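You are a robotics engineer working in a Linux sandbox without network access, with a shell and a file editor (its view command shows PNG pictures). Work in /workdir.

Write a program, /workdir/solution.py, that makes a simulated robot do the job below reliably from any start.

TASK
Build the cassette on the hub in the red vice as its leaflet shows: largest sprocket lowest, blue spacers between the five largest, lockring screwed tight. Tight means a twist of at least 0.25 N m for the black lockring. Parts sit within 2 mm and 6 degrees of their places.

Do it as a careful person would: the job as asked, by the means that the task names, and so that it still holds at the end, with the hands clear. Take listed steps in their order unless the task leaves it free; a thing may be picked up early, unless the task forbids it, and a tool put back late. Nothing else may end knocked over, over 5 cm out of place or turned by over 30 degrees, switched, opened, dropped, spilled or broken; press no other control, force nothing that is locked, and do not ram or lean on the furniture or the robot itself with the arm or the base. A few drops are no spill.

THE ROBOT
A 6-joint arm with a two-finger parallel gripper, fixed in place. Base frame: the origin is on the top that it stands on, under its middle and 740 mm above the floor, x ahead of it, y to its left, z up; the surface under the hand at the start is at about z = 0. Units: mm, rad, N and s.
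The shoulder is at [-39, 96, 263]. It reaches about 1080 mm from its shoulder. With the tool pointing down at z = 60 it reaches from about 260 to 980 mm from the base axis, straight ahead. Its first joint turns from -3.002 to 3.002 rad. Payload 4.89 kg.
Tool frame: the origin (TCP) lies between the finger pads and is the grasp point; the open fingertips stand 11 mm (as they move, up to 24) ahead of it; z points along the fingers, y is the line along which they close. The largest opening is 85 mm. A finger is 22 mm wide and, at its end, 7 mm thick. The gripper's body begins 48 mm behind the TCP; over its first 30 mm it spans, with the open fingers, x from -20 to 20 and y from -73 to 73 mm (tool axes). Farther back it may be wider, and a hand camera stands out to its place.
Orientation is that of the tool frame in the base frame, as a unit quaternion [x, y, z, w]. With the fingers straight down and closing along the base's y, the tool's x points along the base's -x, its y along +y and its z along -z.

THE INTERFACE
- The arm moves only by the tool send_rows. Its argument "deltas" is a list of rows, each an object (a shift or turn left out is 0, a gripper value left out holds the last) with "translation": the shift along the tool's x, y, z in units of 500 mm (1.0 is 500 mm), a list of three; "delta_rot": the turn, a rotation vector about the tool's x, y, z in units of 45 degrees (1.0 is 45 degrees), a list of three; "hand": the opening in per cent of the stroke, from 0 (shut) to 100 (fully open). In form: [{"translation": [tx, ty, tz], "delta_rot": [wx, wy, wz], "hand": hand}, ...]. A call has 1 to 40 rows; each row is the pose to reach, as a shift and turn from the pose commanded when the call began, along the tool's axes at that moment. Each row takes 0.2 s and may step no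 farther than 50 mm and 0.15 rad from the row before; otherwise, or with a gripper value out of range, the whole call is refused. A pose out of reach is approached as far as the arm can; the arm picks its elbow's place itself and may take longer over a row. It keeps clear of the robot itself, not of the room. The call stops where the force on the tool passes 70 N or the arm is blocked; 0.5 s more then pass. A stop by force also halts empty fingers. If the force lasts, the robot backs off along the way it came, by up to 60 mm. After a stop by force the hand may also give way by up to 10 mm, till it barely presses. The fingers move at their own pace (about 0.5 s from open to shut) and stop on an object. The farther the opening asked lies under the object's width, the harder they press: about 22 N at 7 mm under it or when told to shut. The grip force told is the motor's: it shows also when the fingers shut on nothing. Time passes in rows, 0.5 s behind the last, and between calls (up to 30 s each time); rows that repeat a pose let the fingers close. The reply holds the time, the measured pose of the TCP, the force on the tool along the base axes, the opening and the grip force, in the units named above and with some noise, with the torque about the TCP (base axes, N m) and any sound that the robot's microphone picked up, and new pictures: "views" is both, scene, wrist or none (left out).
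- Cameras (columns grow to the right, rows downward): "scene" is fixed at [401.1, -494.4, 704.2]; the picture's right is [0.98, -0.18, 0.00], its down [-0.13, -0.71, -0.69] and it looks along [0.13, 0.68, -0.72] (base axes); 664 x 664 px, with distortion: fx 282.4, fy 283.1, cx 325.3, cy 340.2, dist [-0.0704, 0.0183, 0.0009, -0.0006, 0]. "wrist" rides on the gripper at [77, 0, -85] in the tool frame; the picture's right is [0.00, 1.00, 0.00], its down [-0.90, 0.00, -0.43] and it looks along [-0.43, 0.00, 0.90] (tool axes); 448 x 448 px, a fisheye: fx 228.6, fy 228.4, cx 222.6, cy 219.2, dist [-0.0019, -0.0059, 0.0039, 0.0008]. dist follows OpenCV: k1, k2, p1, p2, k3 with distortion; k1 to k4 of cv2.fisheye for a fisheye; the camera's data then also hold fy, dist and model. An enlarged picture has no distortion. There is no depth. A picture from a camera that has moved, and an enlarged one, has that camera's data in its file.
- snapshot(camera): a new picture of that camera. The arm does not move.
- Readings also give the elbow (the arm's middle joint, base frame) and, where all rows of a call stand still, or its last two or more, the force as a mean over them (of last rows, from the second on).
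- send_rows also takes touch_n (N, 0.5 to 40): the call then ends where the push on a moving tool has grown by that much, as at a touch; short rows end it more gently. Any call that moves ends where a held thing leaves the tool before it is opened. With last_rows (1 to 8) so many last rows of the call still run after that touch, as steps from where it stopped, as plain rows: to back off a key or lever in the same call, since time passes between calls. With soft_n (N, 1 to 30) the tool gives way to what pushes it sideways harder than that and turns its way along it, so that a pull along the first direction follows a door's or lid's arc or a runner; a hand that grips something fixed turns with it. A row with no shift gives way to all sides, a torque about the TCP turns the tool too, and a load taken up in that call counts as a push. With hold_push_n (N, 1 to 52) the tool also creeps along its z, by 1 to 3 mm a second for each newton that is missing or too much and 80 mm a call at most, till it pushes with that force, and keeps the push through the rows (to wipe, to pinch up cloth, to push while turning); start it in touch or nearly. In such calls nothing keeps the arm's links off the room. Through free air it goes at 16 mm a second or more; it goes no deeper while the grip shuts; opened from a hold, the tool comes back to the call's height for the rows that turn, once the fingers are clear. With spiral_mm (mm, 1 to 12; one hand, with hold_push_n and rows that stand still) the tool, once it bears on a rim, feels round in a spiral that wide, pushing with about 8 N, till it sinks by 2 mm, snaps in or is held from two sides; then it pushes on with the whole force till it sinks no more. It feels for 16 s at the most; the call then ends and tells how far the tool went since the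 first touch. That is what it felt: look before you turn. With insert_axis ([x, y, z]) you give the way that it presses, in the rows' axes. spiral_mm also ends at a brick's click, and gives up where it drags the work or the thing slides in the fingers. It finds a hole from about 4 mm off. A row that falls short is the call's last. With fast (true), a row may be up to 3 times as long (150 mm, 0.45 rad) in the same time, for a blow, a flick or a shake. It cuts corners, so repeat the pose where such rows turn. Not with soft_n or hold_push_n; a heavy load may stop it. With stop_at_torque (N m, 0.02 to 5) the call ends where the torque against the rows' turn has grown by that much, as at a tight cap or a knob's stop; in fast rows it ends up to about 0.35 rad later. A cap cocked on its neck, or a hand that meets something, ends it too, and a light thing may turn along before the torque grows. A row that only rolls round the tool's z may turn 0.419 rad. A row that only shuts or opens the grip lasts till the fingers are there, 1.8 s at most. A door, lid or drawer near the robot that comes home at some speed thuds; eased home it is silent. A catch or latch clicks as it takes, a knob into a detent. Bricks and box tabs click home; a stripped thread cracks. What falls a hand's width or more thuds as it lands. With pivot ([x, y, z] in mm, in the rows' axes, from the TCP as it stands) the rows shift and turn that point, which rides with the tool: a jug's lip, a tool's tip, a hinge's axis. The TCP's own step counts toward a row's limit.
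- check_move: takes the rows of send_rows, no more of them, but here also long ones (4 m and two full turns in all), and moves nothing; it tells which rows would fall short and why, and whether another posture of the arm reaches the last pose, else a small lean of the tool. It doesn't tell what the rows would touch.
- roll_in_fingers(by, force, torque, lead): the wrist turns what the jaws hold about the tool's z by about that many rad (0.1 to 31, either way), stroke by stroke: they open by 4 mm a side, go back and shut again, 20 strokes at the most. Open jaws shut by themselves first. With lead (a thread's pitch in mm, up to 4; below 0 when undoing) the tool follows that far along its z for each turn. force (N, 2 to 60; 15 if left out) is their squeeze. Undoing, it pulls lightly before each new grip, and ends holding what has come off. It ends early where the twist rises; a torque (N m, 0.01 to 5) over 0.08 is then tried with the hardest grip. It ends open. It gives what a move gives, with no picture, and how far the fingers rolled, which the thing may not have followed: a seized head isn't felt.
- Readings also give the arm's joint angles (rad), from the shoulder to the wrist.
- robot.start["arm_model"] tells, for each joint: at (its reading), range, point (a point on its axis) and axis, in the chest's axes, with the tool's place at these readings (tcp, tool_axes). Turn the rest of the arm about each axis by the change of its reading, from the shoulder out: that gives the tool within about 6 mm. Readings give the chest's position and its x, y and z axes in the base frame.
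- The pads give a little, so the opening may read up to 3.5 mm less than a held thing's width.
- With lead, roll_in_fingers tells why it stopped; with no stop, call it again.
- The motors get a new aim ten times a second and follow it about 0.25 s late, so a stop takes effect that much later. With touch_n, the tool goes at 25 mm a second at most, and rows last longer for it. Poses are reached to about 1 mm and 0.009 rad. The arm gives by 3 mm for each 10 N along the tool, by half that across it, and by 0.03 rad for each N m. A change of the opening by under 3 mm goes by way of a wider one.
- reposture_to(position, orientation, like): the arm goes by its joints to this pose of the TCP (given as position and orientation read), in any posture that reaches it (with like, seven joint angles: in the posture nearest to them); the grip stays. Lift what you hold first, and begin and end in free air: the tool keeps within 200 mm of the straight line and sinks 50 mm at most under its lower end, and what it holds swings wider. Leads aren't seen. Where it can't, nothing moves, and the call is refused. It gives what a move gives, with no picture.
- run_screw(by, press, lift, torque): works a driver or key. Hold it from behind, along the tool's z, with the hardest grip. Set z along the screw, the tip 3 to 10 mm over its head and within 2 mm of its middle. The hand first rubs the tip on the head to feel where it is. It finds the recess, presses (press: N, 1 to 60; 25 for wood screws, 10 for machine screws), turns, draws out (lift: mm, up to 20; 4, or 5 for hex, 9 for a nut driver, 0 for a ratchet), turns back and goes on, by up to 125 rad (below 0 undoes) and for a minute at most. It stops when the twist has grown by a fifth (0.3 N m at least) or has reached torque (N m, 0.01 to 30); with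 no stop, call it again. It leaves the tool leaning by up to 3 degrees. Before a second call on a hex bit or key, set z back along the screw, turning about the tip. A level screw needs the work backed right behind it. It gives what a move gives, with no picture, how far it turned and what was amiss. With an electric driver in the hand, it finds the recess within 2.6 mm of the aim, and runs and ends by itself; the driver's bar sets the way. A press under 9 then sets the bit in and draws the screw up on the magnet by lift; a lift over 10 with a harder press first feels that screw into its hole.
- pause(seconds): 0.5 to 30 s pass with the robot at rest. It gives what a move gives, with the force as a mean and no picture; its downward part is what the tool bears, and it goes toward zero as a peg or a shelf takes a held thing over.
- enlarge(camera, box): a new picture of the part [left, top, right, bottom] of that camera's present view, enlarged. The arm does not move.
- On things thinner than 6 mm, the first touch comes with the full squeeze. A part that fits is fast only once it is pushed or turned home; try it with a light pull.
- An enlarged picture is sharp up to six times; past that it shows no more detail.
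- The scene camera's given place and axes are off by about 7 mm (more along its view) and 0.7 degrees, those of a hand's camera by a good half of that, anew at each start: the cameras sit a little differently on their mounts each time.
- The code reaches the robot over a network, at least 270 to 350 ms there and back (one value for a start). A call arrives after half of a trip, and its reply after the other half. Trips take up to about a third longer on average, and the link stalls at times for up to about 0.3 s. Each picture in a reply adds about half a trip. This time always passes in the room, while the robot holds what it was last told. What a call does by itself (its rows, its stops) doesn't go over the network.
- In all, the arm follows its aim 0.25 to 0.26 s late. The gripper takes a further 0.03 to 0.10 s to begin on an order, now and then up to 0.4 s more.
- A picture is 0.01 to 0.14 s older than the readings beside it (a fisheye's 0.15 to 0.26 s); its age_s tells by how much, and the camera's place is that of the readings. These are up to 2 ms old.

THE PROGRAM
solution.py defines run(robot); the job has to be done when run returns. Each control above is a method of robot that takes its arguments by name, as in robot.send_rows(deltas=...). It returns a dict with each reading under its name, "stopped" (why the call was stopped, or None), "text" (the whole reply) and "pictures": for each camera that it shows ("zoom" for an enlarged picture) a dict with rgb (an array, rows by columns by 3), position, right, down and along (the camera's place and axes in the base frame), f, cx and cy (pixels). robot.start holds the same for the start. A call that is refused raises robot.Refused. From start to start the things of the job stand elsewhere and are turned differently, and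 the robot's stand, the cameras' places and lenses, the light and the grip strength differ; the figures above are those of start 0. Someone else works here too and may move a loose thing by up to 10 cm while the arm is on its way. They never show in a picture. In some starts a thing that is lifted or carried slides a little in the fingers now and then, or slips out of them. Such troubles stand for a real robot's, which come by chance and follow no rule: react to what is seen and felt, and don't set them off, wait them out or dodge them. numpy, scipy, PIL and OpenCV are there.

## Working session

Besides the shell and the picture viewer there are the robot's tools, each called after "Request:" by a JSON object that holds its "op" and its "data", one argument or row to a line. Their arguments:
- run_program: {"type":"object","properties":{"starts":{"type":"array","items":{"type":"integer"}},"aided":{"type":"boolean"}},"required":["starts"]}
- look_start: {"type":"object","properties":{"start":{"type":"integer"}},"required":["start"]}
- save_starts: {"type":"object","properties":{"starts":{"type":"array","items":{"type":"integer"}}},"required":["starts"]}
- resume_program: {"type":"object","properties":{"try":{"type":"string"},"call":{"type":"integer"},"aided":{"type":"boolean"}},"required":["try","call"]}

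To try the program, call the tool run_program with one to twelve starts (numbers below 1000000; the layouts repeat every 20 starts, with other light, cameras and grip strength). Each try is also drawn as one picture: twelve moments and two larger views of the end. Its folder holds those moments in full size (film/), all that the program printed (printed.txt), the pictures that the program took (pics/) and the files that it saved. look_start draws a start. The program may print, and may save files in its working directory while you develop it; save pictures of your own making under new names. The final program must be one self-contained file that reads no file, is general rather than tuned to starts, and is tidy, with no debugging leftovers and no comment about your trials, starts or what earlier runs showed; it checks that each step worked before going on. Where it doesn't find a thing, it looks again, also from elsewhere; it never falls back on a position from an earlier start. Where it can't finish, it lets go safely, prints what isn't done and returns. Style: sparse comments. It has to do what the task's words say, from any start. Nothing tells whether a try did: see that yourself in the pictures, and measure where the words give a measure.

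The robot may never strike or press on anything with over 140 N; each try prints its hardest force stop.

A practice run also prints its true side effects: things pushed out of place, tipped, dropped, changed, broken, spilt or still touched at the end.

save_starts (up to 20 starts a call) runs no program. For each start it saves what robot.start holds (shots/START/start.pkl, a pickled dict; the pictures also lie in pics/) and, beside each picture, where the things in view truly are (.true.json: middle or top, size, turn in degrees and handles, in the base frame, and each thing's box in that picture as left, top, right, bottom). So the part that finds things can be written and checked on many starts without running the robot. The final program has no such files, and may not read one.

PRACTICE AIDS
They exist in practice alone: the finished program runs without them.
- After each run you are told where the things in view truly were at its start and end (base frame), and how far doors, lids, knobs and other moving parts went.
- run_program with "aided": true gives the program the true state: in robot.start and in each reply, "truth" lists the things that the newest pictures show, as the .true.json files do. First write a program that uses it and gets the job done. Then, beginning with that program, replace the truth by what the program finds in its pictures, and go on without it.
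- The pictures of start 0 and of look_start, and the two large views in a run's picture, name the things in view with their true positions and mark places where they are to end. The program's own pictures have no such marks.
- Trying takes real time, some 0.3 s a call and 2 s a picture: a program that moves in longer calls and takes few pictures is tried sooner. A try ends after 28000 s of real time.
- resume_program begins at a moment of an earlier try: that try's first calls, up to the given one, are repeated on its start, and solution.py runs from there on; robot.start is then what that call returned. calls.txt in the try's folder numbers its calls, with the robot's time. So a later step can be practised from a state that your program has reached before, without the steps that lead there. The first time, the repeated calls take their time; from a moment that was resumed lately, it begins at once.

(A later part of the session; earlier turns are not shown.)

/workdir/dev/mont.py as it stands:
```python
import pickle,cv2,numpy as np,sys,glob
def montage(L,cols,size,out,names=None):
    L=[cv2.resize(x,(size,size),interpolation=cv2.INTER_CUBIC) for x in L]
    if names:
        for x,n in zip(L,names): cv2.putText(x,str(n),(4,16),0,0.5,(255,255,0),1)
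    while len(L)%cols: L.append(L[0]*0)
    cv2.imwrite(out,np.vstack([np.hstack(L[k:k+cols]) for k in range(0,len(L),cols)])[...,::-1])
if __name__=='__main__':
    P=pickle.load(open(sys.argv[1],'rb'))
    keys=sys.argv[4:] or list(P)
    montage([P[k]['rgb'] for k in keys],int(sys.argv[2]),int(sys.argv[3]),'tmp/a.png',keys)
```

```bash
cd /workdir && cat runs/009_start0/log.txt && cat src/b_robot.py
```

```text
      [pic 0] [pic 1]
hub view [649.84 264.53 142.58] -240.1 0.6 0.89
    -> [649.97 266.37 142.6 ] -240.4 [ 77.    0.  -84.2] [-0.5 -0.2  0. ] 0.0 [pic 2]
hub view [646.41 264.1  142.06] -240.1 0.2 0.89
    -> [647.27 265.26 147.9 ] -240.0 [ 79.77  -0.01 -89.51] [-0.5 -0.2 -0.3] 0.04 [pic 3]
hub view [642.35 256.   147.69] -239.7 0.1 0.9
    -> [650.4  257.72 147.87] -239.9 [ 79.86  -8.15 -89.52] [-0.5 -0.3 -0.3] 0.11 [pic 4]
hub view [650.25 257.81 148.35] -239.7 0.1 0.93
    -> [650.25 257.76 147.81] -240.0 [ 79.97  -8.01 -89.3 ] [-0.5 -0.3 -0.3] 0.29 [pic 5]
hub view [650.19 258.58 148.67] -239.9 0.1 0.91
    -> [650.38 257.85 148.02] -240.0 [ 79.9   -8.17 -89.4 ] [-0.5 -0.3 -0.3] 0.52 [pic 6]
hub view [650.34 257.36 147.62] -239.8 0.2 0.92
    -> [650.33 257.71 148.12] -240.0 [ 80.01  -8.07 -89.57] [-0.4 -0.3 -0.3] 0.53 [pic 7]
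hub view [650.31 257.69 147.57] -239.7 0.1 0.91
    -> [650.32 257.73 148.02] -240.0 [ 80.01  -7.94 -89.56] [-0.4 -0.3 -0.3] 0.59 [pic 8]
hub view [650.27 257.56 147.84] -239.9 0.1 0.89
    -> [650.32 257.72 147.99] -240.0 [ 79.96  -7.93 -89.56] [-0.4 -0.2 -0.3] 0.61
HUB [650.32 257.72 147.99] -0.0 white [ 0.03 -0.02] [pic 9] [pic 10]
seen [('blue', 0.71, 788, 266, 20.8), ('blue', 0.64, 870, 191, 20.8), ('blue', 0.63, 874, 267, 20.8), ('blue', 0.62, 865, 116, 20.8), ('black', 0.69, 753, 381, 20.4), ('black', 0.44, 937, 182, 20.4), ('black', 0.34, 1038, -38, 20.4), ('black', 0.33, 860, 117, 20.4), ('black', 0.3, 871, 263, 20.4), ('grey', 0.95, 540, 246, 28.6), ('grey', 0.94, 492, 43, 33.6), ('grey', 0.94, 419, 169, 36.6), ('grey', 0.93, 517, 145, 31.5), ('grey', 0.93, 782, 130, 28.9), ('grey', 0.83, 395, 66, 39.7), ('grey', 0.56, 868, 113, 30.4), ('grey', 0.48, 791, 266, 24.1), ('black', 0.45, 801, 556, 20.4), ('black', 0.37, 274, 259, 20.4), ('black', 0.33, 292, 347, 20.4), ('black', 0.31, 296, 170, 20.4), ('grey', 0.94, 443, 270, 34.6)] [pic 11] [pic 12]
seen [('black', 0.44, 937, 182, 20.4), ('black', 0.34, 1038, -38, 20.4), ('black', 0.33, 860, 117, 20.4), ('black', 0.3, 871, 263, 20.4), ('grey', 0.94, 492, 43, 33.6), ('grey', 0.93, 782, 130, 28.9), ('grey', 0.56, 868, 113, 30.4), ('grey', 0.48, 791, 266, 24.1), ('black', 0.45, 801, 556, 20.4), ('blue', 0.99, 867, 117, 20.8), ('blue', 0.99, 871, 192, 20.8), ('blue', 0.97, 790, 267, 20.8), ('blue', 0.96, 875, 267, 20.8), ('black', 0.74, 756, 382, 20.4), ('black', 0.68, 198, 153, 20.4), ('black', 0.57, 269, 258, 20.4), ('black', 0.48, 347, 418, 20.4), ('black', 0.4, 298, 164, 20.4), ('black', 0.35, 275, 174, 20.4), ('black', 0.34, 292, 349, 20.4), ('grey', 0.97, 541, 247, 28.4), ('grey', 0.96, 518, 146, 30.7), ('grey',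 0.95, 444, 270, 34.8), ('grey', 0.95, 420, 169, 36.9), ('grey', 0.88, 396, 67, 39.6), ('grey', 0.62, 268, 259, 34.1)]
== 18-tooth sprocket 44.8 [pic 13]
 inspect 18-tooth sprocket [421.11 168.07  18.36] -125.1 3.5 0.33 [pic 14]
 inspect 18-tooth sprocket [395.59  67.61  17.15] -13.4 0.7 0.93
 plan 76.6 rails 77.5 clear 100.0 [pic 15]
 again [396.3   67.48  16.19] -13.5 0.7 0.87
 gripped 73.8 73.99 21.3 [ 2.7  -0.58  1.99] [0.2, -0.4, 0.9] [pic 16]
 in hand [-0.17 -0.24  8.72] tilt 3.1 dyaw 5.3 0.87 73.8 [pic 17]
 in hand [-0.21 -0.23  8.74] tilt 0.2 dyaw 0.0 0.95 73.8
 off [-1.64 -0.55  6.14] 0.2 0.2
 lowered: under-top -29.78 under-seat -0.38 xy [  0.21  -0.24 -27.93] [-0.7, -0.2, 1.8] [-0.02, 0.03, 0.01] [pic 18]
 in hand [-0.24 -0.22  8.78] tilt 0.2 dyaw 160.0 0.63 73.8 [pic 19]
 seated [ 0.57 -0.32  0.25] -0.4 0.2 0.67
== spacer 83.1 [pic 20]
 inspect spacer [789.84 267.65  19.7 ] 1.7 0.3 0.94
 plan 86.8 rails 86.8 clear 31.17 [pic 21]
 again [789.24 267.66  17.82] 1.6 0.4 0.74
 gripped 42.1 41.56 22.1 [-1.34 -1.66 -1.26] [-0.2, 0.5, -0.2] [pic 22]
 in hand [-1.91 -0.19 13.75] tilt 0.9 dyaw -0.0 0.61 42.1 [pic 23]
 in hand [-1.84 -0.14 13.68] tilt 0.3 dyaw 0.0 0.63 42.1
 off [2.44 0.46 8.4 ] -0.1 0.3
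   stopped: stopped in row 20: the force on the tool changed by as much as was ask [648.5 257.1 143.1] [-1.2, -0.5, 0.7]
 lowered: under-top -21.7 under-seat 5.85 xy [  0.1   -0.3  -18.55] [-1.2, -0.5, 0.7] [0.01, 0.03, -0.03] [pic 24]
 in hand [-1.73 -0.13 13.52] tilt 0.3 dyaw -0.0 0.44 42.1 [pic 25]
 seated [-0.75 -0.48  1.9 ] 9.0 3.7 0.39
== 17-tooth sprocket 112.3 [pic 26]
 inspect 17-tooth sprocket [444.07 267.14  18.81] -238.3 7.6 0.32 [pic 27]
 inspect 17-tooth sprocket [419.85 169.77  17.03] -13.4 0.8 0.95
 plan 76.6 rails 76.8 clear 100.0 [pic 28]
 again [420.47 169.53  16.21] -13.5 0.8 0.91
 gripped 70.0 69.9 21.6 [-0.37 -3.33  0.47] [-0.3, -0.6, 0.2] [pic 29]
 in hand [-3.36 -0.28  8.87] tilt 0.5 dyaw 0.1 0.86 70.0 [pic 30]
 in hand [-3.4  -0.24  8.88] tilt 0.3 dyaw 0.0 0.89 70.0
 off [0.74 0.65 4.32] 0.4 0.3
   stopped: stopped in row 5: the force on the tool changed by as much as was aske [650.4 254.1 158.4] [-0.7, -0.1, -0.3]
 lowered: under-top -0.28 under-seat 24.12 xy [ 0.34 -0.13  1.57] [-0.7, -0.1, -0.3] [0.0, 0.03, -0.02] [pic 31]
 in hand [-3.41 -0.24  8.89] tilt 0.3 dyaw -0.0 0.92 70.0


# ---------------------------------------------------------------- the arm and its camera

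CAMERA_PITCH = 0.4449
MOUNT = Pose(np.array([77.0, 0.0, -84.2]), turn('y', -CAMERA_PITCH) @ turn('z', math.pi / 2))
STROKE = 85.0


class Trouble(Exception):
    """The job can't go on."""


def fingertips(gap):
    """How far ahead of the TCP the fingers end."""
    return math.sqrt(57.15 ** 2 - (gap / 2 - 5.4) ** 2) - 32.7


def wrist_turn(pose):
    return wrap(pose.yaw - azimuth(pose.p))


def leg(a, b, step):
    """Poses from a to b, turning the way that keeps the last joint off its stops."""
    spin = wrist_turn(b) - wrist_turn(a) + wrap(azimuth(b.p) - azimuth(a.p))
    lean = Rot.from_matrix((turn('z', spin) @ a.R).T @ b.R).as_rotvec()
    n = max(1, math.ceil(np.linalg.norm(b.p - a.p) / step), math.ceil((abs(spin) + np.linalg.norm(lean)) / 0.14))
    return [Pose(a.p + (b.p - a.p) * t, turn('z', spin * t) @ a.R @ Rot.from_rotvec(lean * t).as_matrix())
            for t in np.arange(1, n + 1) / n]


class Arm:
    def __init__(self, robot):
        self.robot = robot
        self.lens = robot.start['pictures']['wrist']
        self.mount = MOUNT
        self.read(robot.start)

    def read(self, reply):
        self.reply = reply
        self.tool = Pose(np.array(reply['position'], float), Rot.from_quat(reply['orientation']).as_matrix())
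        self.gap = reply['finger_gap']

    @staticmethod
    def rows(base, poses, gap=None):
        rows = []
        for pose in poses:
            d = base.inverse() * pose
            rows.append({'translation': (d.p / 500).tolist(),
                         'delta_rot': (Rot.from_matrix(d.R).as_rotvec() / (math.pi / 4)).tolist()})
            if gap is not None:
                rows[-1]['hand'] = float(np.clip(100 * gap / STROKE, 0, 100))
        return rows

    def move(self, *targets, gap=None, step=45.0, **options):
        """Goes through the poses in turn; False if it was stopped or fell short."""
        base, path = self.tool, []
        for target in targets:
            path += leg(path[-1] if path else base, target, step)
        for k in range(0, len(path), 40):
            part = path[k:k + 40]
            self.read(self.robot.send_rows(deltas=self.rows(base, part, gap), **options))
            if self.reply['stopped'] or 'out of reach' in self.reply['text']:
                dbg('   stopped:', str(self.reply['stopped'])[:70], self.tool.p, self.reply['contact_force'])  #D
                return False
            base = part[-1]
        return True

    def reaches(self, pose):
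        return 'fall short' not in self.robot.check_move(deltas=self.rows(self.tool, [pose]))['text']

    def grip(self, gap):
        self.read(self.robot.send_rows(deltas=self.rows(self.tool, [self.tool] * 3, gap)))

    def picture(self, box):
        """An enlarged picture. Its camera's place is a second reading of the tool's pose, so both are blended."""
        pic = self.robot.enlarge(camera='wrist', box=[int(round(v)) for v in box])['pictures']['zoom']
        told = camera_of(pic) * MOUNT.inverse()
        self.tool = Pose(0.6 * told.p + 0.4 * np.array(self.reply['position']), told.R)
        pic = seen_from(pic, self.tool * self.mount)
        keep(pic, self.tool)  #D
        return pic

    def look(self, centre, radius):
        rim = centre + radius * np.array([heading(t) for t in around(16)])
        uv = project(seen_from(self.lens, self.tool * self.mount), rim)
        half = float(np.clip(np.ptp(uv, axis=0).max() / 2, 32, 150))
        u, v = ((uv.max(0) + uv.min(0)) / 2).clip(half, len(self.lens['rgb']) - 1 - half)
        return self.picture([u - half, v - half, u + half, v + half])


# ---------------------------------------------------------------- the job

class Job:
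    def __init__(self, robot):
        self.arm = Arm(robot)
        self.white = np.zeros(2)
        self.hub = None
        self.built = []
        self.seen = []
        self.bench = grid(level([0, 0, 0]), 1200, 4)
        self.signs = np.zeros(self.bench.shape[:2], np.uint8)

    @property
    def cruise(self):
        """A height of the TCP at which anything held clears the axle."""
        return (self.hub.p[2] if self.hub else HUB_HEIGHT) + AXLE_TOP + 45

    @property
    def stack_top(self):
        return self.hub.p[2] + SEAT + sum(kind.height for kind in self.built)

    def travel(self, target, **options):
        """Up, across and down to a pose."""
        here = self.arm.tool
        route = [pose.shifted(UP * (self.cruise - pose.p[2])) for pose in (here, target) if pose.p[2] < self.cruise - 3]
        return self.arm.move(*route, target, **options)

    def hover(self, camera_place, yaw, pitch=0.0, roll=0.0):
        R = hand_down(camera_place, yaw).R @ turn('y', pitch) @ turn('x', roll)
        return Pose(camera_place - R @ self.arm.mount.p, R)

    # ------------------------------------------------------------ finding the hub

    def vice_places(self):
        arm = self.arm
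        guesses = [g for pic in arm.robot.start['pictures'].values() for g in vice_guesses(pic)]
        yield from (at for _, at in sorted(guesses, key=lambda g: -g[0])[:4])
        for side in (0.0, 0.7, -0.7):
            yaw = 0.4 + side
            self.travel(hand_down(450 * heading(yaw) + 420 * UP, yaw))
            pic = arm.robot.snapshot(camera='wrist')['pictures']['wrist']
            yield from (at for _, at in vice_guesses(pic)[:2])

    def find_hub(self):
        arm = self.arm
        for guess in self.vice_places():
            top = np.array([guess[0], guess[1], HUB_HEIGHT])
            high = self.hover(top + 290 * UP, azimuth(top))
            if not arm.reaches(high) or not self.travel(high, gap=STROKE):
                continue
            pic = arm.look(top, 110)
            self.white = white_point(*sample(pic, grid(level(top - HUB_HEIGHT * UP), 200, 2)))
            top = hub_top(pic, top, 75)
            plate = None if top is None else vice_angle(pic, top, self.white)
            if plate is not None and self.measure_hub(top, plate):
                return
        raise Trouble('the hub in the red vice was not found')

    def measure_hub(self, top, plate):
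        """Looks straight down on the hub with the hand in several attitudes, which also calibrates the camera."""
        arm, views = self.arm, []
        arm.mount, hub = MOUNT, level(top, plate)
        for height, side, pitch, roll in ((190, 0, 0, 0), (190, 0, 0.7, 0), (130, 1.4, 0, 0), (200, 1.4, 0.3, 0.4),
                                          (290, 0, 0.1, 0), (130, -1.4, 0, 0), (200, -1.4, 0.3, -0.4),
                                          (150, 0, -0.1, 0)):
            pose = self.hover(hub.p + height * UP, azimuth(top) + side, pitch, roll)
            if not arm.reaches(pose) or not arm.move(pose):
                continue
            pic = arm.look(hub.p, 30 if views else 34)
            centre = hub_top(pic, hub.p, 14)
            if centre is None:
                continue
            turns = [hub.yaw] if views else plate + np.arange(5) * SPLINE / 5
            found, quality = max((fit(pic, HUB_EDGES, level(centre, t), (14, 10, 7, 5, 3, 2)) for t in turns),
                                 key=lambda r: r[1])
            dbg('hub view', found.p, deg(found.yaw), deg(found.tilt), quality)  #D
            if quality > 0.55:
                views.append((pic, arm.tool, find_edges(pic, HUB_EDGES, found, 1.5)))
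                hub, arm.mount, jitter = calibrate(views, level(found.p, found.yaw), MOUNT)
                dbg('    ->', hub.p, deg(hub.yaw), arm.mount.p, deg(Rot.from_matrix(arm.mount.R @ MOUNT.R.T).as_rotvec()), jitter)  #D
            elif not views:
                return False
        if len(views) < 5 or jitter > 1.0:
            return False
        yaw = min(hub.yaw + np.arange(9) * SPLINE, key=lambda t: abs(wrap(t - plate, math.pi / 2)))
        self.hub = level(hub.p, wrap(yaw))
        dbg('HUB', self.hub.p, deg(self.hub.yaw), 'white', self.white)  #D
        return True

    # ------------------------------------------------------------ finding the parts

    def behind_hub(self, pic, points):
        """Which points on the bench the hub hides."""
        hidden = np.zeros(points.shape[:-1], bool)
        for z in np.linspace(20, self.hub.p[2] + AXLE_TOP, 12):
            t = (z - points[..., 2:]) / (pic['position'][2] - points[..., 2:])
            at = points + t * (pic['position'] - points) - self.hub.p
            hidden |= np.hypot(at[..., 0], at[..., 1]) < (33 if z < self.hub.p[2] - 10 else 22)
        return hidden

    def survey(self, centre, yaw, height=350.0):
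        """Notes the parts and the standing leaflets seen from above a place."""
        if not self.travel(hand_down([centre[0], centre[1], height], yaw), gap=STROKE):
            return
        for box in ([20, 40, 240, 260], [208, 40, 428, 260]):
            pic = self.arm.picture(box)
            points = grid(level([centre[0], centre[1], 14]), 1.35 * height, 1)
            rgb, ok = sample(pic, points)
            for sight in sightings(colours(rgb, ok & ~self.behind_hub(pic, points), self.white), points):
                same = [s for s in self.seen if s[0] == sight[0] and apart(s[2], sight[2]) < 15]
                if all(s[1] < sight[1] for s in same):
                    self.forget(sight[2], sight[0])
                    self.seen.append(sight)
            rgb, ok = sample(pic, self.bench)
            paper = colours(rgb, ok & ~self.behind_hub(pic, self.bench), self.white)['paper'] > 0.5
            paper = cv2.morphologyEx(paper.astype(np.uint8), cv2.MORPH_CLOSE, disc(3))
            self.signs |= cv2.morphologyEx(paper, cv2.MORPH_OPEN, disc(10))
        dbg('seen', [(s[0], round(s[1], 2), int(s[2][0]), int(s[2][1]), round(s[3], 1)) for s in self.seen])  #D

    def forget(self, place, colour):
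        self.seen = [s for s in self.seen if s[0] != colour or apart(s[2], place) > 15]

    def likely(self, kind):
        """The sightings that may be this part, the best first."""
        def doubt(s):
            return abs(s[3] - kind.radius) / 3 + 2 * (1 - s[1]) + apart(s[2], self.hub.p) / 2000
        fitting = [s for s in self.seen if s[0] == kind.colour and abs(s[3] - kind.radius) < 4.5]
        return [s[2] for s in sorted(fitting, key=doubt)]

    def inspect(self, kind, place):
        """A closer look from above: the part's pose and its rails' direction, or None."""
        def hub_in_the_way(yaw):
            return -min(apart(place - 45 * heading(yaw), self.hub.p), 110)
        yaw = min((azimuth(place) + side for side in (0, 1.3, -1.3, 2.5, -2.5)), key=hub_in_the_way)
        self.travel(hand_down([place[0], place[1], self.cruise], yaw), gap=STROKE)
        guess = level([place[0], place[1], kind.rest])
        pic = self.arm.look(guess.p, kind.radius + 22)
        pose, quality = match_part(pic, kind, guess, self.white, 18)
        dbg(' inspect', kind.name, pose.p, deg(pose.yaw), deg(pose.tilt), quality)  #D
        if quality < 0.45 or not -3 < pose.p[2] < 40:
            return None
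        return pose, rail_direction(pic, pose, kind, self.white)

    def locate(self, kind):
        tried = []
        for side in (None, 0.0, 1.57, -0.8, 0.8, -1.57, 2.4):
            if side is not None:
                self.survey(self.hub.p, azimuth(self.hub.p) + side)
            for place in self.likely(kind)[:3]:
                if any(apart(place, p) < 10 for p in tried):
                    continue
                found = self.inspect(kind, place)
                if found:
                    return found
                tried.append(place)
        raise Trouble(f'the {kind.name} was not found')

    # ------------------------------------------------------------ picking up

    def clearance(self, tool, gap):
        """How far the hand, coming down to this pose, stays from the hub, the vice and the leaflets."""
        top = self.hub.p[2]
        posts = [(60.0, 42.0), (29.5, top + SEAT), (17.5, top), (9.0, top + AXLE_TOP)]
        posts += [(k.radius, top + SEAT + sum(b.height for b in self.built[:i + 1])) for i, k in enumerate(self.built)]
        # Boxes round the hand: from and to in x, half width in y, rounding, and lowest height over the TCP.
        boxes = [(-11, 11, gap / 2 + 12, 0, -24), (-20, 20, max(70, gap / 2 + 35), 0, 18), (0, 0, 0, 38, 96),
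                 (-56, 100, 16, 0, 76)]
        x, y, _ = (tool.inverse() * self.hub).p
        signs = self.bench[self.signs > 0]
        sx, sy, _ = ((signs - tool.p) @ tool.R).T
        least = 100.0
        for x0, x1, half, rounding, low in boxes:
            def distance(x, y):
                return np.hypot(x - np.clip(x, x0, x1), y - np.clip(y, -half, half)) - rounding
            z = tool.p[2] + low
            least = min([least] + [distance(x, y) - r for r, height in posts if height > z - 3])
            if len(signs):
                least = min(least, distance(sx, sy).min() + 0.35 * z - 4)
        return float(least)

    def grasp_pose(self, kind, part, yaw):
        tips = max(part.p[2] - kind.bite, 0.3)
        return hand_down([part.p[0], part.p[1], tips + fingertips(kind.width)], yaw)

    def plan_grasp(self, kind, part, rails):
        """The hand's turn: pads on the tips of two teeth, clear of the rails and of what stands near."""
        if kind.teeth:
            yaws = [part.yaw + side + k * math.tau / kind.teeth
                    for k in range(kind.teeth) for side in (math.pi / 2, -math.pi / 2)]
        else:
            yaws = (rails or 0.0) + np.arange(36) * math.tau / 36

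        def merit(yaw):
            tool = self.grasp_pose(kind, part, yaw)
            score = min(self.clearance(tool, kind.width + 10), 25) - 3 * abs(wrist_turn(tool))
            score -= 100 * (abs(wrist_turn(tool)) > 2.6)
            if rails is not None:
                off = abs(wrap(yaw - rails, math.pi))
                score -= 5 * off + 10 * max(0.0, 14 - (kind.width / 2 * math.cos(off) - 11 * math.sin(off)))
            return score
        return max(yaws, key=merit)

    def pick(self, kind):
        """Takes up a part and gives its pose in the hand, or None if this attempt failed."""
        arm = self.arm
        part, rails = self.locate(kind)
        yaw = self.plan_grasp(kind, part, rails)
        opening = min(kind.width + 10, STROKE)
        grasp = self.grasp_pose(kind, part, yaw)
        dbg(' plan', deg(yaw), 'rails', None if rails is None else deg(rails), 'clear', self.clearance(grasp, opening))  #D
        self.travel(grasp.shifted(UP * (self.cruise - grasp.p[2])), gap=opening)
        guard = {'touch_n': 8} if self.clearance(grasp, opening) < 15 else {}
        if not arm.move(grasp.shifted(25 * UP), **guard):
            return None
        seen, quality = match_part(arm.look(part.p, kind.radius + 8), kind, part, self.white, 6)
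        dbg(' again', seen.p, deg(seen.yaw), deg(seen.tilt), quality)  #D
        if quality < 0.4 or (kind.teeth and abs(wrap(seen.yaw - part.yaw, math.tau / kind.teeth)) > 0.06):
            return None
        grasp = self.grasp_pose(kind, seen, yaw)
        arm.move(grasp.shifted(10 * UP), grasp, step=3, touch_n=4)
        if arm.tool.p[2] > grasp.p[2] + 2.5:
            return None
        arm.grip(0)
        dbg(' gripped', arm.gap, kind.width, arm.reply['grip_force'], arm.tool.p - grasp.p, arm.reply['contact_force'])  #D
        self.forget(part.p, kind.colour)
        if not self.holding(kind):
            arm.grip(opening)
            return None
        held = arm.tool.inverse() * seen
        held.p[1] = 0.0
        arm.move(arm.tool.shifted(12 * UP), step=4)
        return held

    def holding(self, kind):
        return kind.width - 5 < self.arm.gap < 2 * kind.radius + 2

    # ------------------------------------------------------------ putting on

    def in_hand(self, kind, held, search):
        """Measures afresh how a part lies between the fingers; None if it isn't seen there."""
        arm = self.arm
        pic = arm.look((arm.tool * held).p, kind.radius + search + 2)
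        guess = arm.tool * held
        pose, quality = fit(pic, kind.edges, guess, (6, 4, 3, 2))
        if quality < 0.7:
            pose, quality = max((pose, quality), match_part(pic, kind, guess, self.white, search), key=lambda r: r[1])
        if not kind.teeth:
            pose = pose * level([0, 0, 0], wrap(guess.yaw - pose.yaw, math.tau / 24))
        dbg(' in hand', (arm.tool.inverse() * pose).p, 'tilt', deg(pose.tilt), 'dyaw', deg(wrap(pose.yaw - guess.yaw)), quality, arm.gap)  #D
        return arm.tool.inverse() * pose if quality > 0.4 else None

    def onto_hub(self, kind, held, yaw, underside):
        """The tool's pose that sets the held part level on the hub's axis, its underside at that height."""
        return level([self.hub.p[0], self.hub.p[1], underside + kind.height], yaw) * held.inverse()

    def part_yaw(self, kind, held):
        """A sprocket goes on turned as the leaflet draws it, or by whole splines from that."""
        if kind.teeth:
            yaws = self.hub.yaw + SPLINE * np.array([0, 1, -1, 2, -2, 3, -3, 4, -4])
            return next(y for y in yaws if abs(wrist_turn(self.onto_hub(kind, held, y, 0))) < 2.5)
        tool = self.arm.tool
        return (tool * held).yaw + wrap(azimuth(self.hub.p) - tool.yaw)

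    def put_on(self, kind, held):
        arm, top = self.arm, self.hub.p[2]
        yaw = self.part_yaw(kind, held)
        above = self.onto_hub(kind, held, yaw, top + AXLE_TOP + 10)
        self.travel(above.shifted(50 * heading(above.yaw)))
        held = self.in_hand(kind, held, 8)
        if held is None:
            raise Trouble('lost')
        arm.move(self.onto_hub(kind, held, yaw, top + AXLE_TOP + 10))
        arm.move(self.onto_hub(kind, held, yaw, top + 4), step=5, touch_n=4)
        held = self.in_hand(kind, held, 3)
        if held is None:
            raise Trouble('lost')
        dbg(' off', (arm.tool * held).p - self.hub.p, deg(wrap((arm.tool * held).yaw - yaw)), deg((arm.tool * held).tilt))  #D
        seat = self.stack_top if kind is not LOCKRING else top - 5
        arm.move(self.onto_hub(kind, held, yaw, top + 2), self.onto_hub(kind, held, yaw, seat - 1), step=1.5, touch_n=5)
        under = (arm.tool * held).p[2] - kind.height
        dbg(' lowered: under-top', under - top, 'under-seat', under - seat, 'xy', (arm.tool * held).p - self.hub.p, arm.reply['contact_force'], arm.reply['torque'])  #D
        self.in_hand(kind, held, 3)
        if under > top - 1:
            raise Trouble('stuck')
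        if kind is LOCKRING:
            for k in range(3):
                arm.read(arm.robot.roll_in_fingers(by=31, force=20, torque=0.4, lead=1.0))
                dbg(arm.reply['text'])  #D
                arm.look(self.hub.p, 40)
            return
        arm.grip(min(kind.width + 9, STROKE))
        arm.move(arm.tool.shifted(UP * (self.cruise - arm.tool.p[2])))
        want = level([self.hub.p[0], self.hub.p[1], seat + kind.height], yaw)
        pose, quality = fit(arm.look(want.p, kind.radius + 8), kind.edges, want, (8, 5, 3, 2))
        dbg(' seated', pose.p - want.p, deg(wrap(pose.yaw - yaw)), deg(pose.tilt), quality)  #D
        self.built.append(kind)

    def build(self):
        self.find_hub()
        for side in (0.0, 1.57):
            self.survey(self.hub.p, azimuth(self.hub.p) + side)
        for kind in STACK + [LOCKRING]:
            dbg('==', kind.name, self.arm.reply['time'])  #D
            for _ in range(4):
                held = self.pick(kind)
                if held is not None:
                    self.put_on(kind, held)
                    break


def run(robot):
    job = Job(robot)
    try:
        job.build()
    except Trouble as trouble:
        print('Not done:', trouble)
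```

```bash
cd /workdir && cat src/a_vision.py && cat src/z_debug.py && cat build.sh && cat dev/show.py
```

```text
"""Builds the seven-speed cassette on the hub in the red vice. Units: mm, rad, N."""
import math
from dataclasses import dataclass

import cv2
import numpy as np
from scipy import ndimage as ndi
from scipy.optimize import least_squares
from scipy.spatial.transform import Rotation as Rot

UP = np.array([0.0, 0.0, 1.0])
DOWN = np.diag([-1.0, 1.0, -1.0])
SPLINE = math.tau / 9

# The hub, with heights from the top of its splines.
HUB_HEIGHT, SEAT, AXLE_TOP = 147.0, -29.4, 13.0
RAIL_TOP = 13.6
TOOTH = [1.0, 0.96, 0.6, 0.12, -0.69, -1.42, -2.08, -2.6, -3.12, -3.52, -3.68, -3.83, -3.9]
BENCH_TINT = np.array([-0.115, -0.12])


def wrap(angle, period=math.tau):
    return (angle + period / 2) % period - period / 2


def turn(axis, angle):
    return Rot.from_euler(axis, angle).as_matrix()


def heading(angle):
    return np.array([math.cos(angle), math.sin(angle), 0.0])


def azimuth(v):
    return math.atan2(v[1], v[0])


def apart(a, b):
    return math.hypot(a[0] - b[0], a[1] - b[1])


@dataclass
class Pose:
    p: np.ndarray
    R: np.ndarray

    def __mul__(self, other):
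        return Pose(self.p + self.R @ other.p, self.R @ other.R)

    def inverse(self):
        return Pose(-self.R.T @ self.p, self.R.T)

    def shifted(self, by):
        return Pose(self.p + by, self.R)

    def nudged(self, x):
        return Pose(self.p + x[:3], Rot.from_rotvec(x[3:6]).as_matrix() @ self.R)

    @property
    def yaw(self):
        return azimuth(self.R[:, 1]) - math.pi / 2

    @property
    def tilt(self):
        return math.acos(min(1.0, abs(self.R[2, 2])))


def level(p, yaw=0.0):
    return Pose(np.array(p, float), turn('z', yaw))


def hand_down(p, yaw):
    return Pose(np.array(p, float), turn('z', yaw) @ DOWN)


# ---------------------------------------------------------------- shapes
# An outline has a row per point: place, tangent, and the depth of the wall whose foot is seen instead.

def outline(radius, angles, z=0.0, hole=False, wall=0.0):
    def at(t):
        r = radius(t) if callable(radius) else radius
        return np.stack([r * np.cos(t), r * np.sin(t), np.full_like(t, z)], -1)
    tangent = at(angles + 0.004) - at(angles - 0.004)
    tangent /= np.linalg.norm(tangent, axis=1, keepdims=True) * (-1 if hole else 1)
    return np.column_stack([at(angles), tangent, np.full(len(angles), wall)])


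def around(n):
    return (np.arange(n) + 0.5) * math.tau / n


def spline_outline(outer, inner, half_deg, hole=False):
    k = np.arange(9)[:, None] * 40.0
    rows = [outline(outer, np.radians(k + np.linspace(2 - half_deg, half_deg - 2, 5)).ravel(), hole=hole),
            outline(inner, np.radians(k + np.linspace(half_deg + 2, 38 - half_deg, 5)).ravel(), hole=hole)]
    for side in (-1, 1):
        radial = np.array([heading(t) for t in np.radians(k + side * half_deg).ravel()])
        for r in (0.35 * outer + 0.65 * inner, 0.65 * outer + 0.35 * inner):
            rows.append(np.column_stack([radial * r, radial * (side if hole else -side), np.zeros(9)]))
    return np.vstack(rows)


@dataclass(frozen=True, eq=False)
class Kind:
    """A kind of part; its origin is the middle of its top face."""
    name: str
    colour: str
    teeth: int
    radius: float
    bore: float
    height: float
    bite: float  # how far the fingertips reach below the top face
    edges: np.ndarray

    @property
    def width(self):
        return 2 * self.radius * (math.cos(math.pi / self.teeth) if self.teeth else 1)

    @property
    def rest(self):
        return self.height + (0 if self.colour == 'black' else RAIL_TOP)


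def sprocket(teeth, height, bite):
    pitch = 6.35 / math.sin(math.pi / teeth)

    def radius(t):
        return pitch + np.interp(np.abs((t * teeth / math.tau) % 1 - 0.5) * 24, np.arange(13), TOOTH)
    edges = np.vstack([outline(radius, around(teeth * 12)), spline_outline(17.42, 16.28, 12, hole=True)])
    return Kind(f'{teeth}-tooth sprocket', 'grey', teeth, pitch + 1, 16.8, height, bite, edges)


SPACER = Kind('spacer', 'blue', 0, 20.78, 17.6, 3.15, 8.0,
              np.vstack([outline(20.78, around(120), wall=3.15), outline(17.6, around(80), hole=True, wall=3.15)]))
LOCKRING = Kind('lockring', 'black', 0, 20.4, 11.1, 13.0, 6.0,
                np.vstack([outline(lambda t: 20.25 + 0.22 * np.cos(24 * t), around(168), wall=7.6),
                           outline(11.12, around(60), hole=True, wall=np.nan)]))
STACK = [sprocket(18, 1.85, 8.0), SPACER, sprocket(17, 1.85, 8.0), SPACER, sprocket(16, 1.85, 8.0), SPACER,
         sprocket(15, 1.85, 8.0), SPACER, sprocket(14, 1.85, 8.0), sprocket(13, 5.0, 7.5), sprocket(12, 5.0, 4.8)]
KINDS = list(dict.fromkeys(STACK)) + [LOCKRING]
HUB_EDGES = np.vstack([spline_outline(17.08, 16.02, 8), outline(28.9, around(90), z=-34.4)])


# ---------------------------------------------------------------- pictures

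def project(pic, points):
    d = np.asarray(points, float) - pic['position']
    x, y, z = d @ pic['right'], d @ pic['down'], d @ pic['along']
    k = pic.get('dist')
    if pic.get('model') == 'fisheye':
        r = np.hypot(x, y) + 1e-12
        t = np.arctan2(r, z)
        s = t * (1 + k[0] * t ** 2 + k[1] * t ** 4 + k[2] * t ** 6 + k[3] * t ** 8) / r
        u, v = x * s, y * s
    else:
        u, v = x / np.maximum(z, 1), y / np.maximum(z, 1)
        if k is not None:
            r2 = u * u + v * v
            s = 1 + k[0] * r2 + k[1] * r2 ** 2 + k[4] * r2 ** 3
            u, v = (u * s + 2 * k[2] * u * v + k[3] * (r2 + 2 * u * u),
                    v * s + k[2] * (r2 + 2 * v * v) + 2 * k[3] * u * v)
    return np.stack([pic['cx'] + pic['f'] * u, pic['cy'] + pic.get('fy', pic['f']) * v], -1)


def seen_from(pic, camera):
    return dict(pic, position=camera.p, right=camera.R[:, 0], down=camera.R[:, 1], along=camera.R[:, 2])


def camera_of(pic):
    axes = np.array([pic['right'], pic['down'], pic['along']]).T
    return Pose(np.array(pic['position'], float), Rot.from_matrix(axes).as_matrix())


def pixels(pic, uv):
    uv = uv.clip(-9, 9999).astype(np.float32)
    return cv2.remap(pic['rgb'].astype(np.float32), uv[..., 0], uv[..., 1], cv2.INTER_LINEAR,
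                     borderMode=cv2.BORDER_REPLICATE)


def in_view(pic, uv, margin=0):
    h, w = pic['rgb'].shape[:2]
    return (uv.min(-1) > margin) & (uv[..., 0] < w - 1 - margin) & (uv[..., 1] < h - 1 - margin)


def sample(pic, points):
    uv = project(pic, points)
    d = points - pic['position']
    return pixels(pic, uv), in_view(pic, uv) & (d @ pic['along'] > 0.5 * np.linalg.norm(d, axis=-1))


def grid(plane, half, step):
    g = np.arange(-round(half / step), round(half / step) + 1) * step
    return plane.p + g[None, :, None] * plane.R[:, 0] + g[:, None, None] * plane.R[:, 1]


def disc(radius):
    return cv2.getStructuringElement(cv2.MORPH_ELLIPSE, (2 * radius + 1, 2 * radius + 1))


def chroma(rgb):
    log = np.log(rgb + 6.0)
    return log[..., [0, 2]] - log[..., [1]]


def white_point(rgb, ok):
    """The camera's colour cast, taken from the green bench."""
    c = chroma(rgb)
    bench = ok & (c[..., 0] < -0.04) & (c.sum(-1) < -0.13) & (rgb[..., 1] > 40)
    return np.median(c[bench], axis=0) - BENCH_TINT if bench.sum() > 200 else np.zeros(2)


def colours(rgb, ok, white):
    """How much each pixel looks like each material, from 0 to 1."""
    def ramp(x, zero, one):
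        return np.clip((x - zero) / (one - zero), 0, 1)
    a, b = np.moveaxis(chroma(rgb) - white, -1, 0)
    green, warm, light = -(a + b) / 2, (a - b) / 2, rgb.mean(-1)
    bench = (green > 0.06) & (np.abs(warm) < 0.09)
    wood = (a > 0.1) & (b < -0.75 * a)
    ground = ok & (bench | wood)
    light = light / (np.median(light[ground]) if ground.sum() > 50 else 110.0)
    plain = ramp(np.abs(warm), 0.14, 0.08)
    maps = dict(bench=bench, wood=wood, red=(a > 0.22) & (b > -0.42 * a),
                grey=plain * ramp(green, 0.085, 0.04) * ramp(light, 0.55, 0.75),
                paper=plain * ramp(green, 0.085, 0.04) * ramp(light, 1.0, 1.2),
                blue=ramp(-warm, 0.03, 0.13),
                black=plain * ramp(green, 0.11, 0.06) * ramp(light, 0.85, 0.65))
    return {name: (m * ok).astype(np.float32) for name, m in maps.items()}


def band_mean(image, step, inner, outer):
    n = int(outer / step)
    r = np.hypot(*np.mgrid[-n:n + 1, -n:n + 1]) * step
    kernel = ((r >= inner) & (r <= outer)).astype(np.float32)
    return cv2.filter2D(image, -1, kernel / kernel.sum(), borderType=cv2.BORDER_CONSTANT)


def ring_score(like, step, kind):
    """Near 1 where a part of this kind lies centred."""
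    rim = kind.radius - (3.0 if kind.teeth else 0.0)
    score = band_mean(like, step, kind.bore + 0.5, rim - 0.5)
    score -= 0.6 * band_mean(like, step, rim + 1.5, rim + 7)
    return score - (0.25 if kind is LOCKRING else 0.6) * band_mean(like, step, 0.3 * kind.bore, kind.bore - 2.5)


def peaks(score, points, spacing, floor, count):
    score, found = score.copy(), []
    while len(found) < count and score.max() > floor:
        at = points[np.unravel_index(score.argmax(), score.shape)]
        found.append((float(score.max()), at))
        score[np.linalg.norm(points - at, axis=-1) < spacing] = floor
    return found


def sightings(maps, points):
    """What may be parts on a map of 1 mm a pixel: (colour, score, place, radius)."""
    found = []
    for kind in (SPACER, LOCKRING):
        score = ring_score(maps[kind.colour], 1, kind)
        found += [(kind.colour, s, at, kind.radius) for s, at in peaks(score, points, 25, 0.3, 6)]
    score = np.max([ring_score(maps['grey'], 1, kind) for kind in KINDS if kind.teeth], axis=0)
    for s, at in peaks(score, points, 35, 0.45, 12):
        r = np.linalg.norm(points - at, axis=-1)
        area = maps['grey'][(r > 19) & (r < 41)].sum()
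        found.append(('grey', s, at, math.sqrt(area / math.pi + 19 ** 2) + 2.9))
    return found


def vice_guesses(pic):
    """Red things on the bench, the ones between wooden trays first."""
    points = grid(level([0, 0, 15]), 1000, 4)
    rgb, ok = sample(pic, points)
    r = np.hypot(points[..., 0], points[..., 1])
    ok &= (r > 250) & (r < 1000)
    c = colours(rgb, ok, white_point(rgb, ok))
    red, bench, wood = (cv2.blur(c[m], (n, n)) for m, n in (('red', 21), ('bench', 51), ('wood', 91)))
    found = []
    for score, at in peaks(np.sqrt(red.clip(0)) * bench * (0.02 + wood), points, 120, 2e-3, 3):
        near = (c['red'] > 0) & (np.linalg.norm(points - at, axis=-1) < 80)
        found.append((score, points[near].mean(0)))
    return found


def hub_top(pic, near, search):
    """The black body inside its bright flange."""
    points = grid(level(near), search + 22, 0.5)
    rgb, ok = sample(pic, points)
    light = np.log(rgb.mean(-1) + 5)
    contrast = np.minimum(band_mean(light, 0.5, 17.5, 21), band_mean(light, 0.5, 0, 5))
    contrast = (contrast - band_mean(light, 0.5, 10, 15.5)) * (band_mean(ok.astype(np.float32), 0.5, 0, 21) > 0.99)
    found = peaks(contrast, points, 30, 0.3, 1)
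    return found[0][1] if found else None


def vice_angle(pic, hub, white):
    """The direction of the vice's base plate, to a quarter turn."""
    points = grid(level([hub[0], hub[1], 5]), 70, 0.5)
    red = cv2.morphologyEx(colours(*sample(pic, points), white)['red'], cv2.MORPH_OPEN, disc(2)) > 0
    if red.sum() < 400:
        return None
    return math.radians(cv2.minAreaRect(points[red][:, :2].astype(np.float32))[2])


# ---------------------------------------------------------------- outline fitting

def placed(edges, pose):
    return edges[:, :3] @ pose.R.T + pose.p


def find_edges(pic, edges, pose, reach):
    """The outline's points in view, the picture's edges nearest to them, and the edges' normals."""
    edges = edges.copy()
    eye = pose.R.T @ (pic['position'] - pose.p) - edges[:, :3]
    facing = eye[:, 0] * edges[:, 4] - eye[:, 1] * edges[:, 3] > 0
    edges[facing, 2] -= edges[facing, 6]
    edges = edges[np.isfinite(edges[:, 2])]
    points = placed(edges, pose)
    uv = project(pic, points)
    t = project(pic, points + 0.1 * edges[:, 3:6] @ pose.R.T) - uv
    normal = np.stack([t[:, 1], -t[:, 0]], -1) / np.linalg.norm(t, axis=1, keepdims=True).clip(1e-9)
    s = np.arange(-reach - 3, reach + 3.1, 0.5)
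    slope = ndi.gaussian_filter1d(np.sqrt(pixels(pic, uv[:, None] + normal[:, None] * s[:, None]) + 4), 1.6, 1, 1)
    light = slope.mean(-1)
    strength = np.sqrt(light ** 2 + 3 * ((slope - light[..., None]) ** 2).sum(-1))
    peak = strength * (strength >= ndi.maximum_filter1d(strength, 3, 1)) * (np.abs(s) <= reach)
    k = (peak * np.exp(-0.5 * (s / reach) ** 2)).argmax(1).clip(1, len(s) - 2)
    i = np.arange(len(k))
    a, b, c = strength[i, k - 1], strength[i, k], strength[i, k + 1]
    offset = s[k] + 0.25 * (a - c) / np.minimum(a - 2 * b + c, -1e-6)
    ok = (peak[i, k] > 0.05) & in_view(pic, uv, 3)
    return edges[ok], (uv + normal * offset[:, None])[ok], normal[ok], len(edges)


def misfit(pic, pose, match):
    edges, found, normal, _ = match
    return ((project(pic, placed(edges, pose)) - found) * normal).sum(1)


def fit(pic, edges, pose, reaches=(10, 7, 4, 3, 2), free=(0, 1, 2, 3, 4, 5)):
    """The pose that lays an outline on the picture, and the share of the outline that then lies on edges."""
    free = list(free)
    scale = np.array([1, 1, 1, 0.04, 0.04, 0.04])[free]

    def moved(x):
        step = np.zeros(6)
        step[free] = x * scale
        return pose.nudged(step)
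    for reach in reaches:
        match = find_edges(pic, edges, pose, reach)
        if len(match[0]) < 25:
            return pose, 0.0
        best = least_squares(lambda x: np.r_[misfit(pic, moved(x), match), 0.05 * x], np.zeros(len(free)),
                             loss='cauchy', f_scale=reach / 5, max_nfev=8)
        pose = moved(best.x)
    return pose, float((np.abs(misfit(pic, pose, match)) < 0.8).sum() / match[3])


def lobe_phase(pic, plane, white, count, inner, outer):
    """The turn about the plane's axis at which the grey metal has a gap, of so many round it."""
    t = around(720)
    r = np.linspace(inner, outer, 7)[:, None, None]
    points = plane.p + r * (np.cos(t)[:, None] * plane.R[:, 0] + np.sin(t)[:, None] * plane.R[:, 1])
    rgb, ok = sample(pic, points)
    metal = colours(rgb, ok, white)['grey'].mean(0) + 0.3 * np.log(rgb.mean((0, 2)) + 5)
    return np.angle(-(metal * np.exp(1j * count * t)).sum()) / count


def index_sprocket(pic, kind, pose):
    """Of the turns that lay the teeth alike, the one that also fits the lugs and the printed number."""
    def score(p):
        bore = kind.edges[kind.teeth * 12:]
        lugs = (np.abs(misfit(pic, p, find_edges(pic, bore, p, 3))) < 1.2).sum() / len(bore)
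        middle = (17.4 + kind.radius - 4.9) / 2
        patch = grid(p * level([0, -middle, 0]), 1.6, 0.2)
        light = np.log(sample(pic, patch)[0].mean(-1) + 5)
        return lugs + 0.5 * min(light.std(), 0.25)
    return max((pose * level([0, 0, 0], k * math.tau / kind.teeth) for k in range(kind.teeth)), key=score)


def match_part(pic, kind, plane, white, search):
    """Finds a part near a plane's origin and about level with it: its pose and how well it fits."""
    points = grid(plane, kind.radius + search + 8, 0.5)
    score = ring_score(colours(*sample(pic, points), white)[kind.colour], 0.5, kind)
    score[np.linalg.norm(points - plane.p, axis=-1) > search] = 0
    found = peaks(score, points, 20, 0.1, 1)
    if not found:
        return plane, 0.0
    pose = Pose(found[0][1], plane.R)
    if not kind.teeth:
        pose, _ = fit(pic, kind.edges, pose, (16, 12, 8, 5), free=(0, 1, 2, 3, 4))
        turns = (0.0, 0.087, 0.175) if kind is LOCKRING else (0.0,)
        return max((fit(pic, kind.edges, pose * level([0, 0, 0], t), (4, 3, 2)) for t in turns), key=lambda r: r[1])
    pose = pose * level([0, 0, 0], lobe_phase(pic, pose, white, kind.teeth, kind.radius - 4.5, kind.radius - 0.5))
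    pose, quality = fit(pic, kind.edges[:kind.teeth * 12], pose, (14, 10, 7, 4, 3))
    if quality < 0.3:
        return pose, 0.0
    return fit(pic, kind.edges, index_sprocket(pic, kind, pose), (3, 2))


def rail_direction(pic, pose, kind, white):
    """Which way the tray's rails run under a part; None where there are none."""
    points = grid(level([pose.p[0], pose.p[1], RAIL_TOP]), kind.radius + 18, 0.5)
    rgb, ok = sample(pic, points)
    wood = cv2.erode(colours(rgb, ok, white)['wood'], disc(4)) > 0
    if wood.mean() < 0.1:
        return None
    light = cv2.GaussianBlur(np.log(rgb.mean(-1) + 5), (0, 0), 1)
    slope = cv2.Sobel(light, -1, 1, 0) + 1j * cv2.Sobel(light, -1, 0, 1)
    return np.angle((slope[wood] ** 2).sum()) / 2 + math.pi / 2


def calibrate(views, hub, mount):
    """The hub's pose and the camera's true mount, from (picture, tool pose, matched edges) of several views."""
    def poses(x):
        return hub.nudged(np.r_[x[:3], 0, 0, x[3]]), mount.nudged(x[4:10])

    def residuals(x):
        h, m = poses(x)
        jitter = x[10:].reshape(-1, 3)
        rows = [misfit(seen_from(pic, (tool * m).shifted(j)), h, match) for (pic, tool, match), j in zip(views, jitter)]
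        return np.concatenate(rows + [x[4:7] / 8, x[7:10] / 0.014, x[10:] / 0.3])
    scale = np.r_[1, 1, 1, 0.02, 1, 1, 1, 0.01, 0.01, 0.01, np.full(3 * len(views), 0.3)]
    x = least_squares(residuals, np.zeros(len(scale)), x_scale=scale, max_nfev=30).x
    return *poses(x), float(np.abs(x[10:]).max())


import pickle as _pickle
np.set_printoptions(suppress=True, precision=2, linewidth=200)
_LOG, _PICS = [], []
def deg(x): return np.round(np.degrees(x), 1)
def dbg(*a): _LOG.append(' '.join(str(round(float(x), 2)) if isinstance(x, (float, np.floating)) else str(x) for x in a))
def keep(pic, tool):
    _PICS.append({**{k: v for k, v in pic.items() if k != 'rgb'}, 'png': cv2.imencode('.png', pic['rgb'])[1].tobytes(), 'tool': (tool.p, tool.R)})
    _LOG.append(f'      [pic {len(_PICS) - 1}]')
_run = run
def run(robot):
    _LOG.clear(); _PICS.clear()
    try:
        _run(robot)
    finally:
        open('log.txt', 'w').write('\n'.join(_LOG).replace('\n      [pic', ' [pic') + '\n')
        _pickle.dump(_PICS, open('pics.pkl', 'wb'))
#!/bin/bash
cd /workdir
if [ "$1" = debug ]; then cat src/a_vision.py src/b_robot.py src/z_debug.py $2 > solution.py
else cat src/a_vision.py src/b_robot.py | grep -v '#D$' > solution.py; fi
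python3 -c "import ast;ast.parse(open('/workdir/solution.py').read())"
import pickle,sys,cv2,numpy as np
sys.path.insert(0,'/workdir/dev')
from mont import montage
def load(run):
    P=pickle.load(open(f'/workdir/runs/{run}/pics.pkl','rb'))
    for p in P: p['rgb']=cv2.imdecode(np.frombuffer(p['png'],np.uint8),1)
    return P
if __name__=='__main__':
    P=load(sys.argv[1]); ks=[int(k) for k in sys.argv[4:]]
    montage([P[k]['rgb'] for k in ks],int(sys.argv[2]),int(sys.argv[3]),'/workdir/tmp/a.png',ks)
```

```bash
cd /workdir && python3 dev/show.py 009_start0 3 400 17 18 19 23 24 25 29 30 31; cat runs/009_start0/calls.txt | tail -30; ls runs/009_start0 runs/009_start0/film
```

```text
59 92.7 s send_rows
60 94.3 s send_rows
61 95.8 s send_rows
62 99.6 s send_rows
63 99.9 s enlarge
64 101.5 s send_rows
65 103.2 s send_rows
66 103.6 s enlarge
67 108.8 s send_rows
68 109.1 s enlarge
69 111.0 s send_rows
70 112.3 s send_rows
71 112.6 s enlarge
72 115.5 s send_rows
73 115.8 s enlarge
74 117.8 s send_rows
75 118.2 s enlarge
76 120.6 s send_rows
77 123.1 s send_rows
78 123.5 s enlarge
79 126.5 s send_rows
80 128.7 s send_rows
81 130.2 s send_rows
82 133.3 s send_rows
83 133.7 s enlarge
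84 135.2 s send_rows
85 136.8 s send_rows
86 137.2 s enlarge
87 139.3 s send_rows
88 139.6 s enlarge
runs/009_start0:
calls.txt
film
film.png
log.txt
pics
pics.pkl
printed.txt
solution.py

runs/009_start0/film:
00_0s.png
01_11s.png
02_23s.png
03_35s.png
04_52s.png
05_65s.png
06_70s.png
07_85s.png
08_100s.png
09_115s.png
10_130s.png
11_140s.png
```

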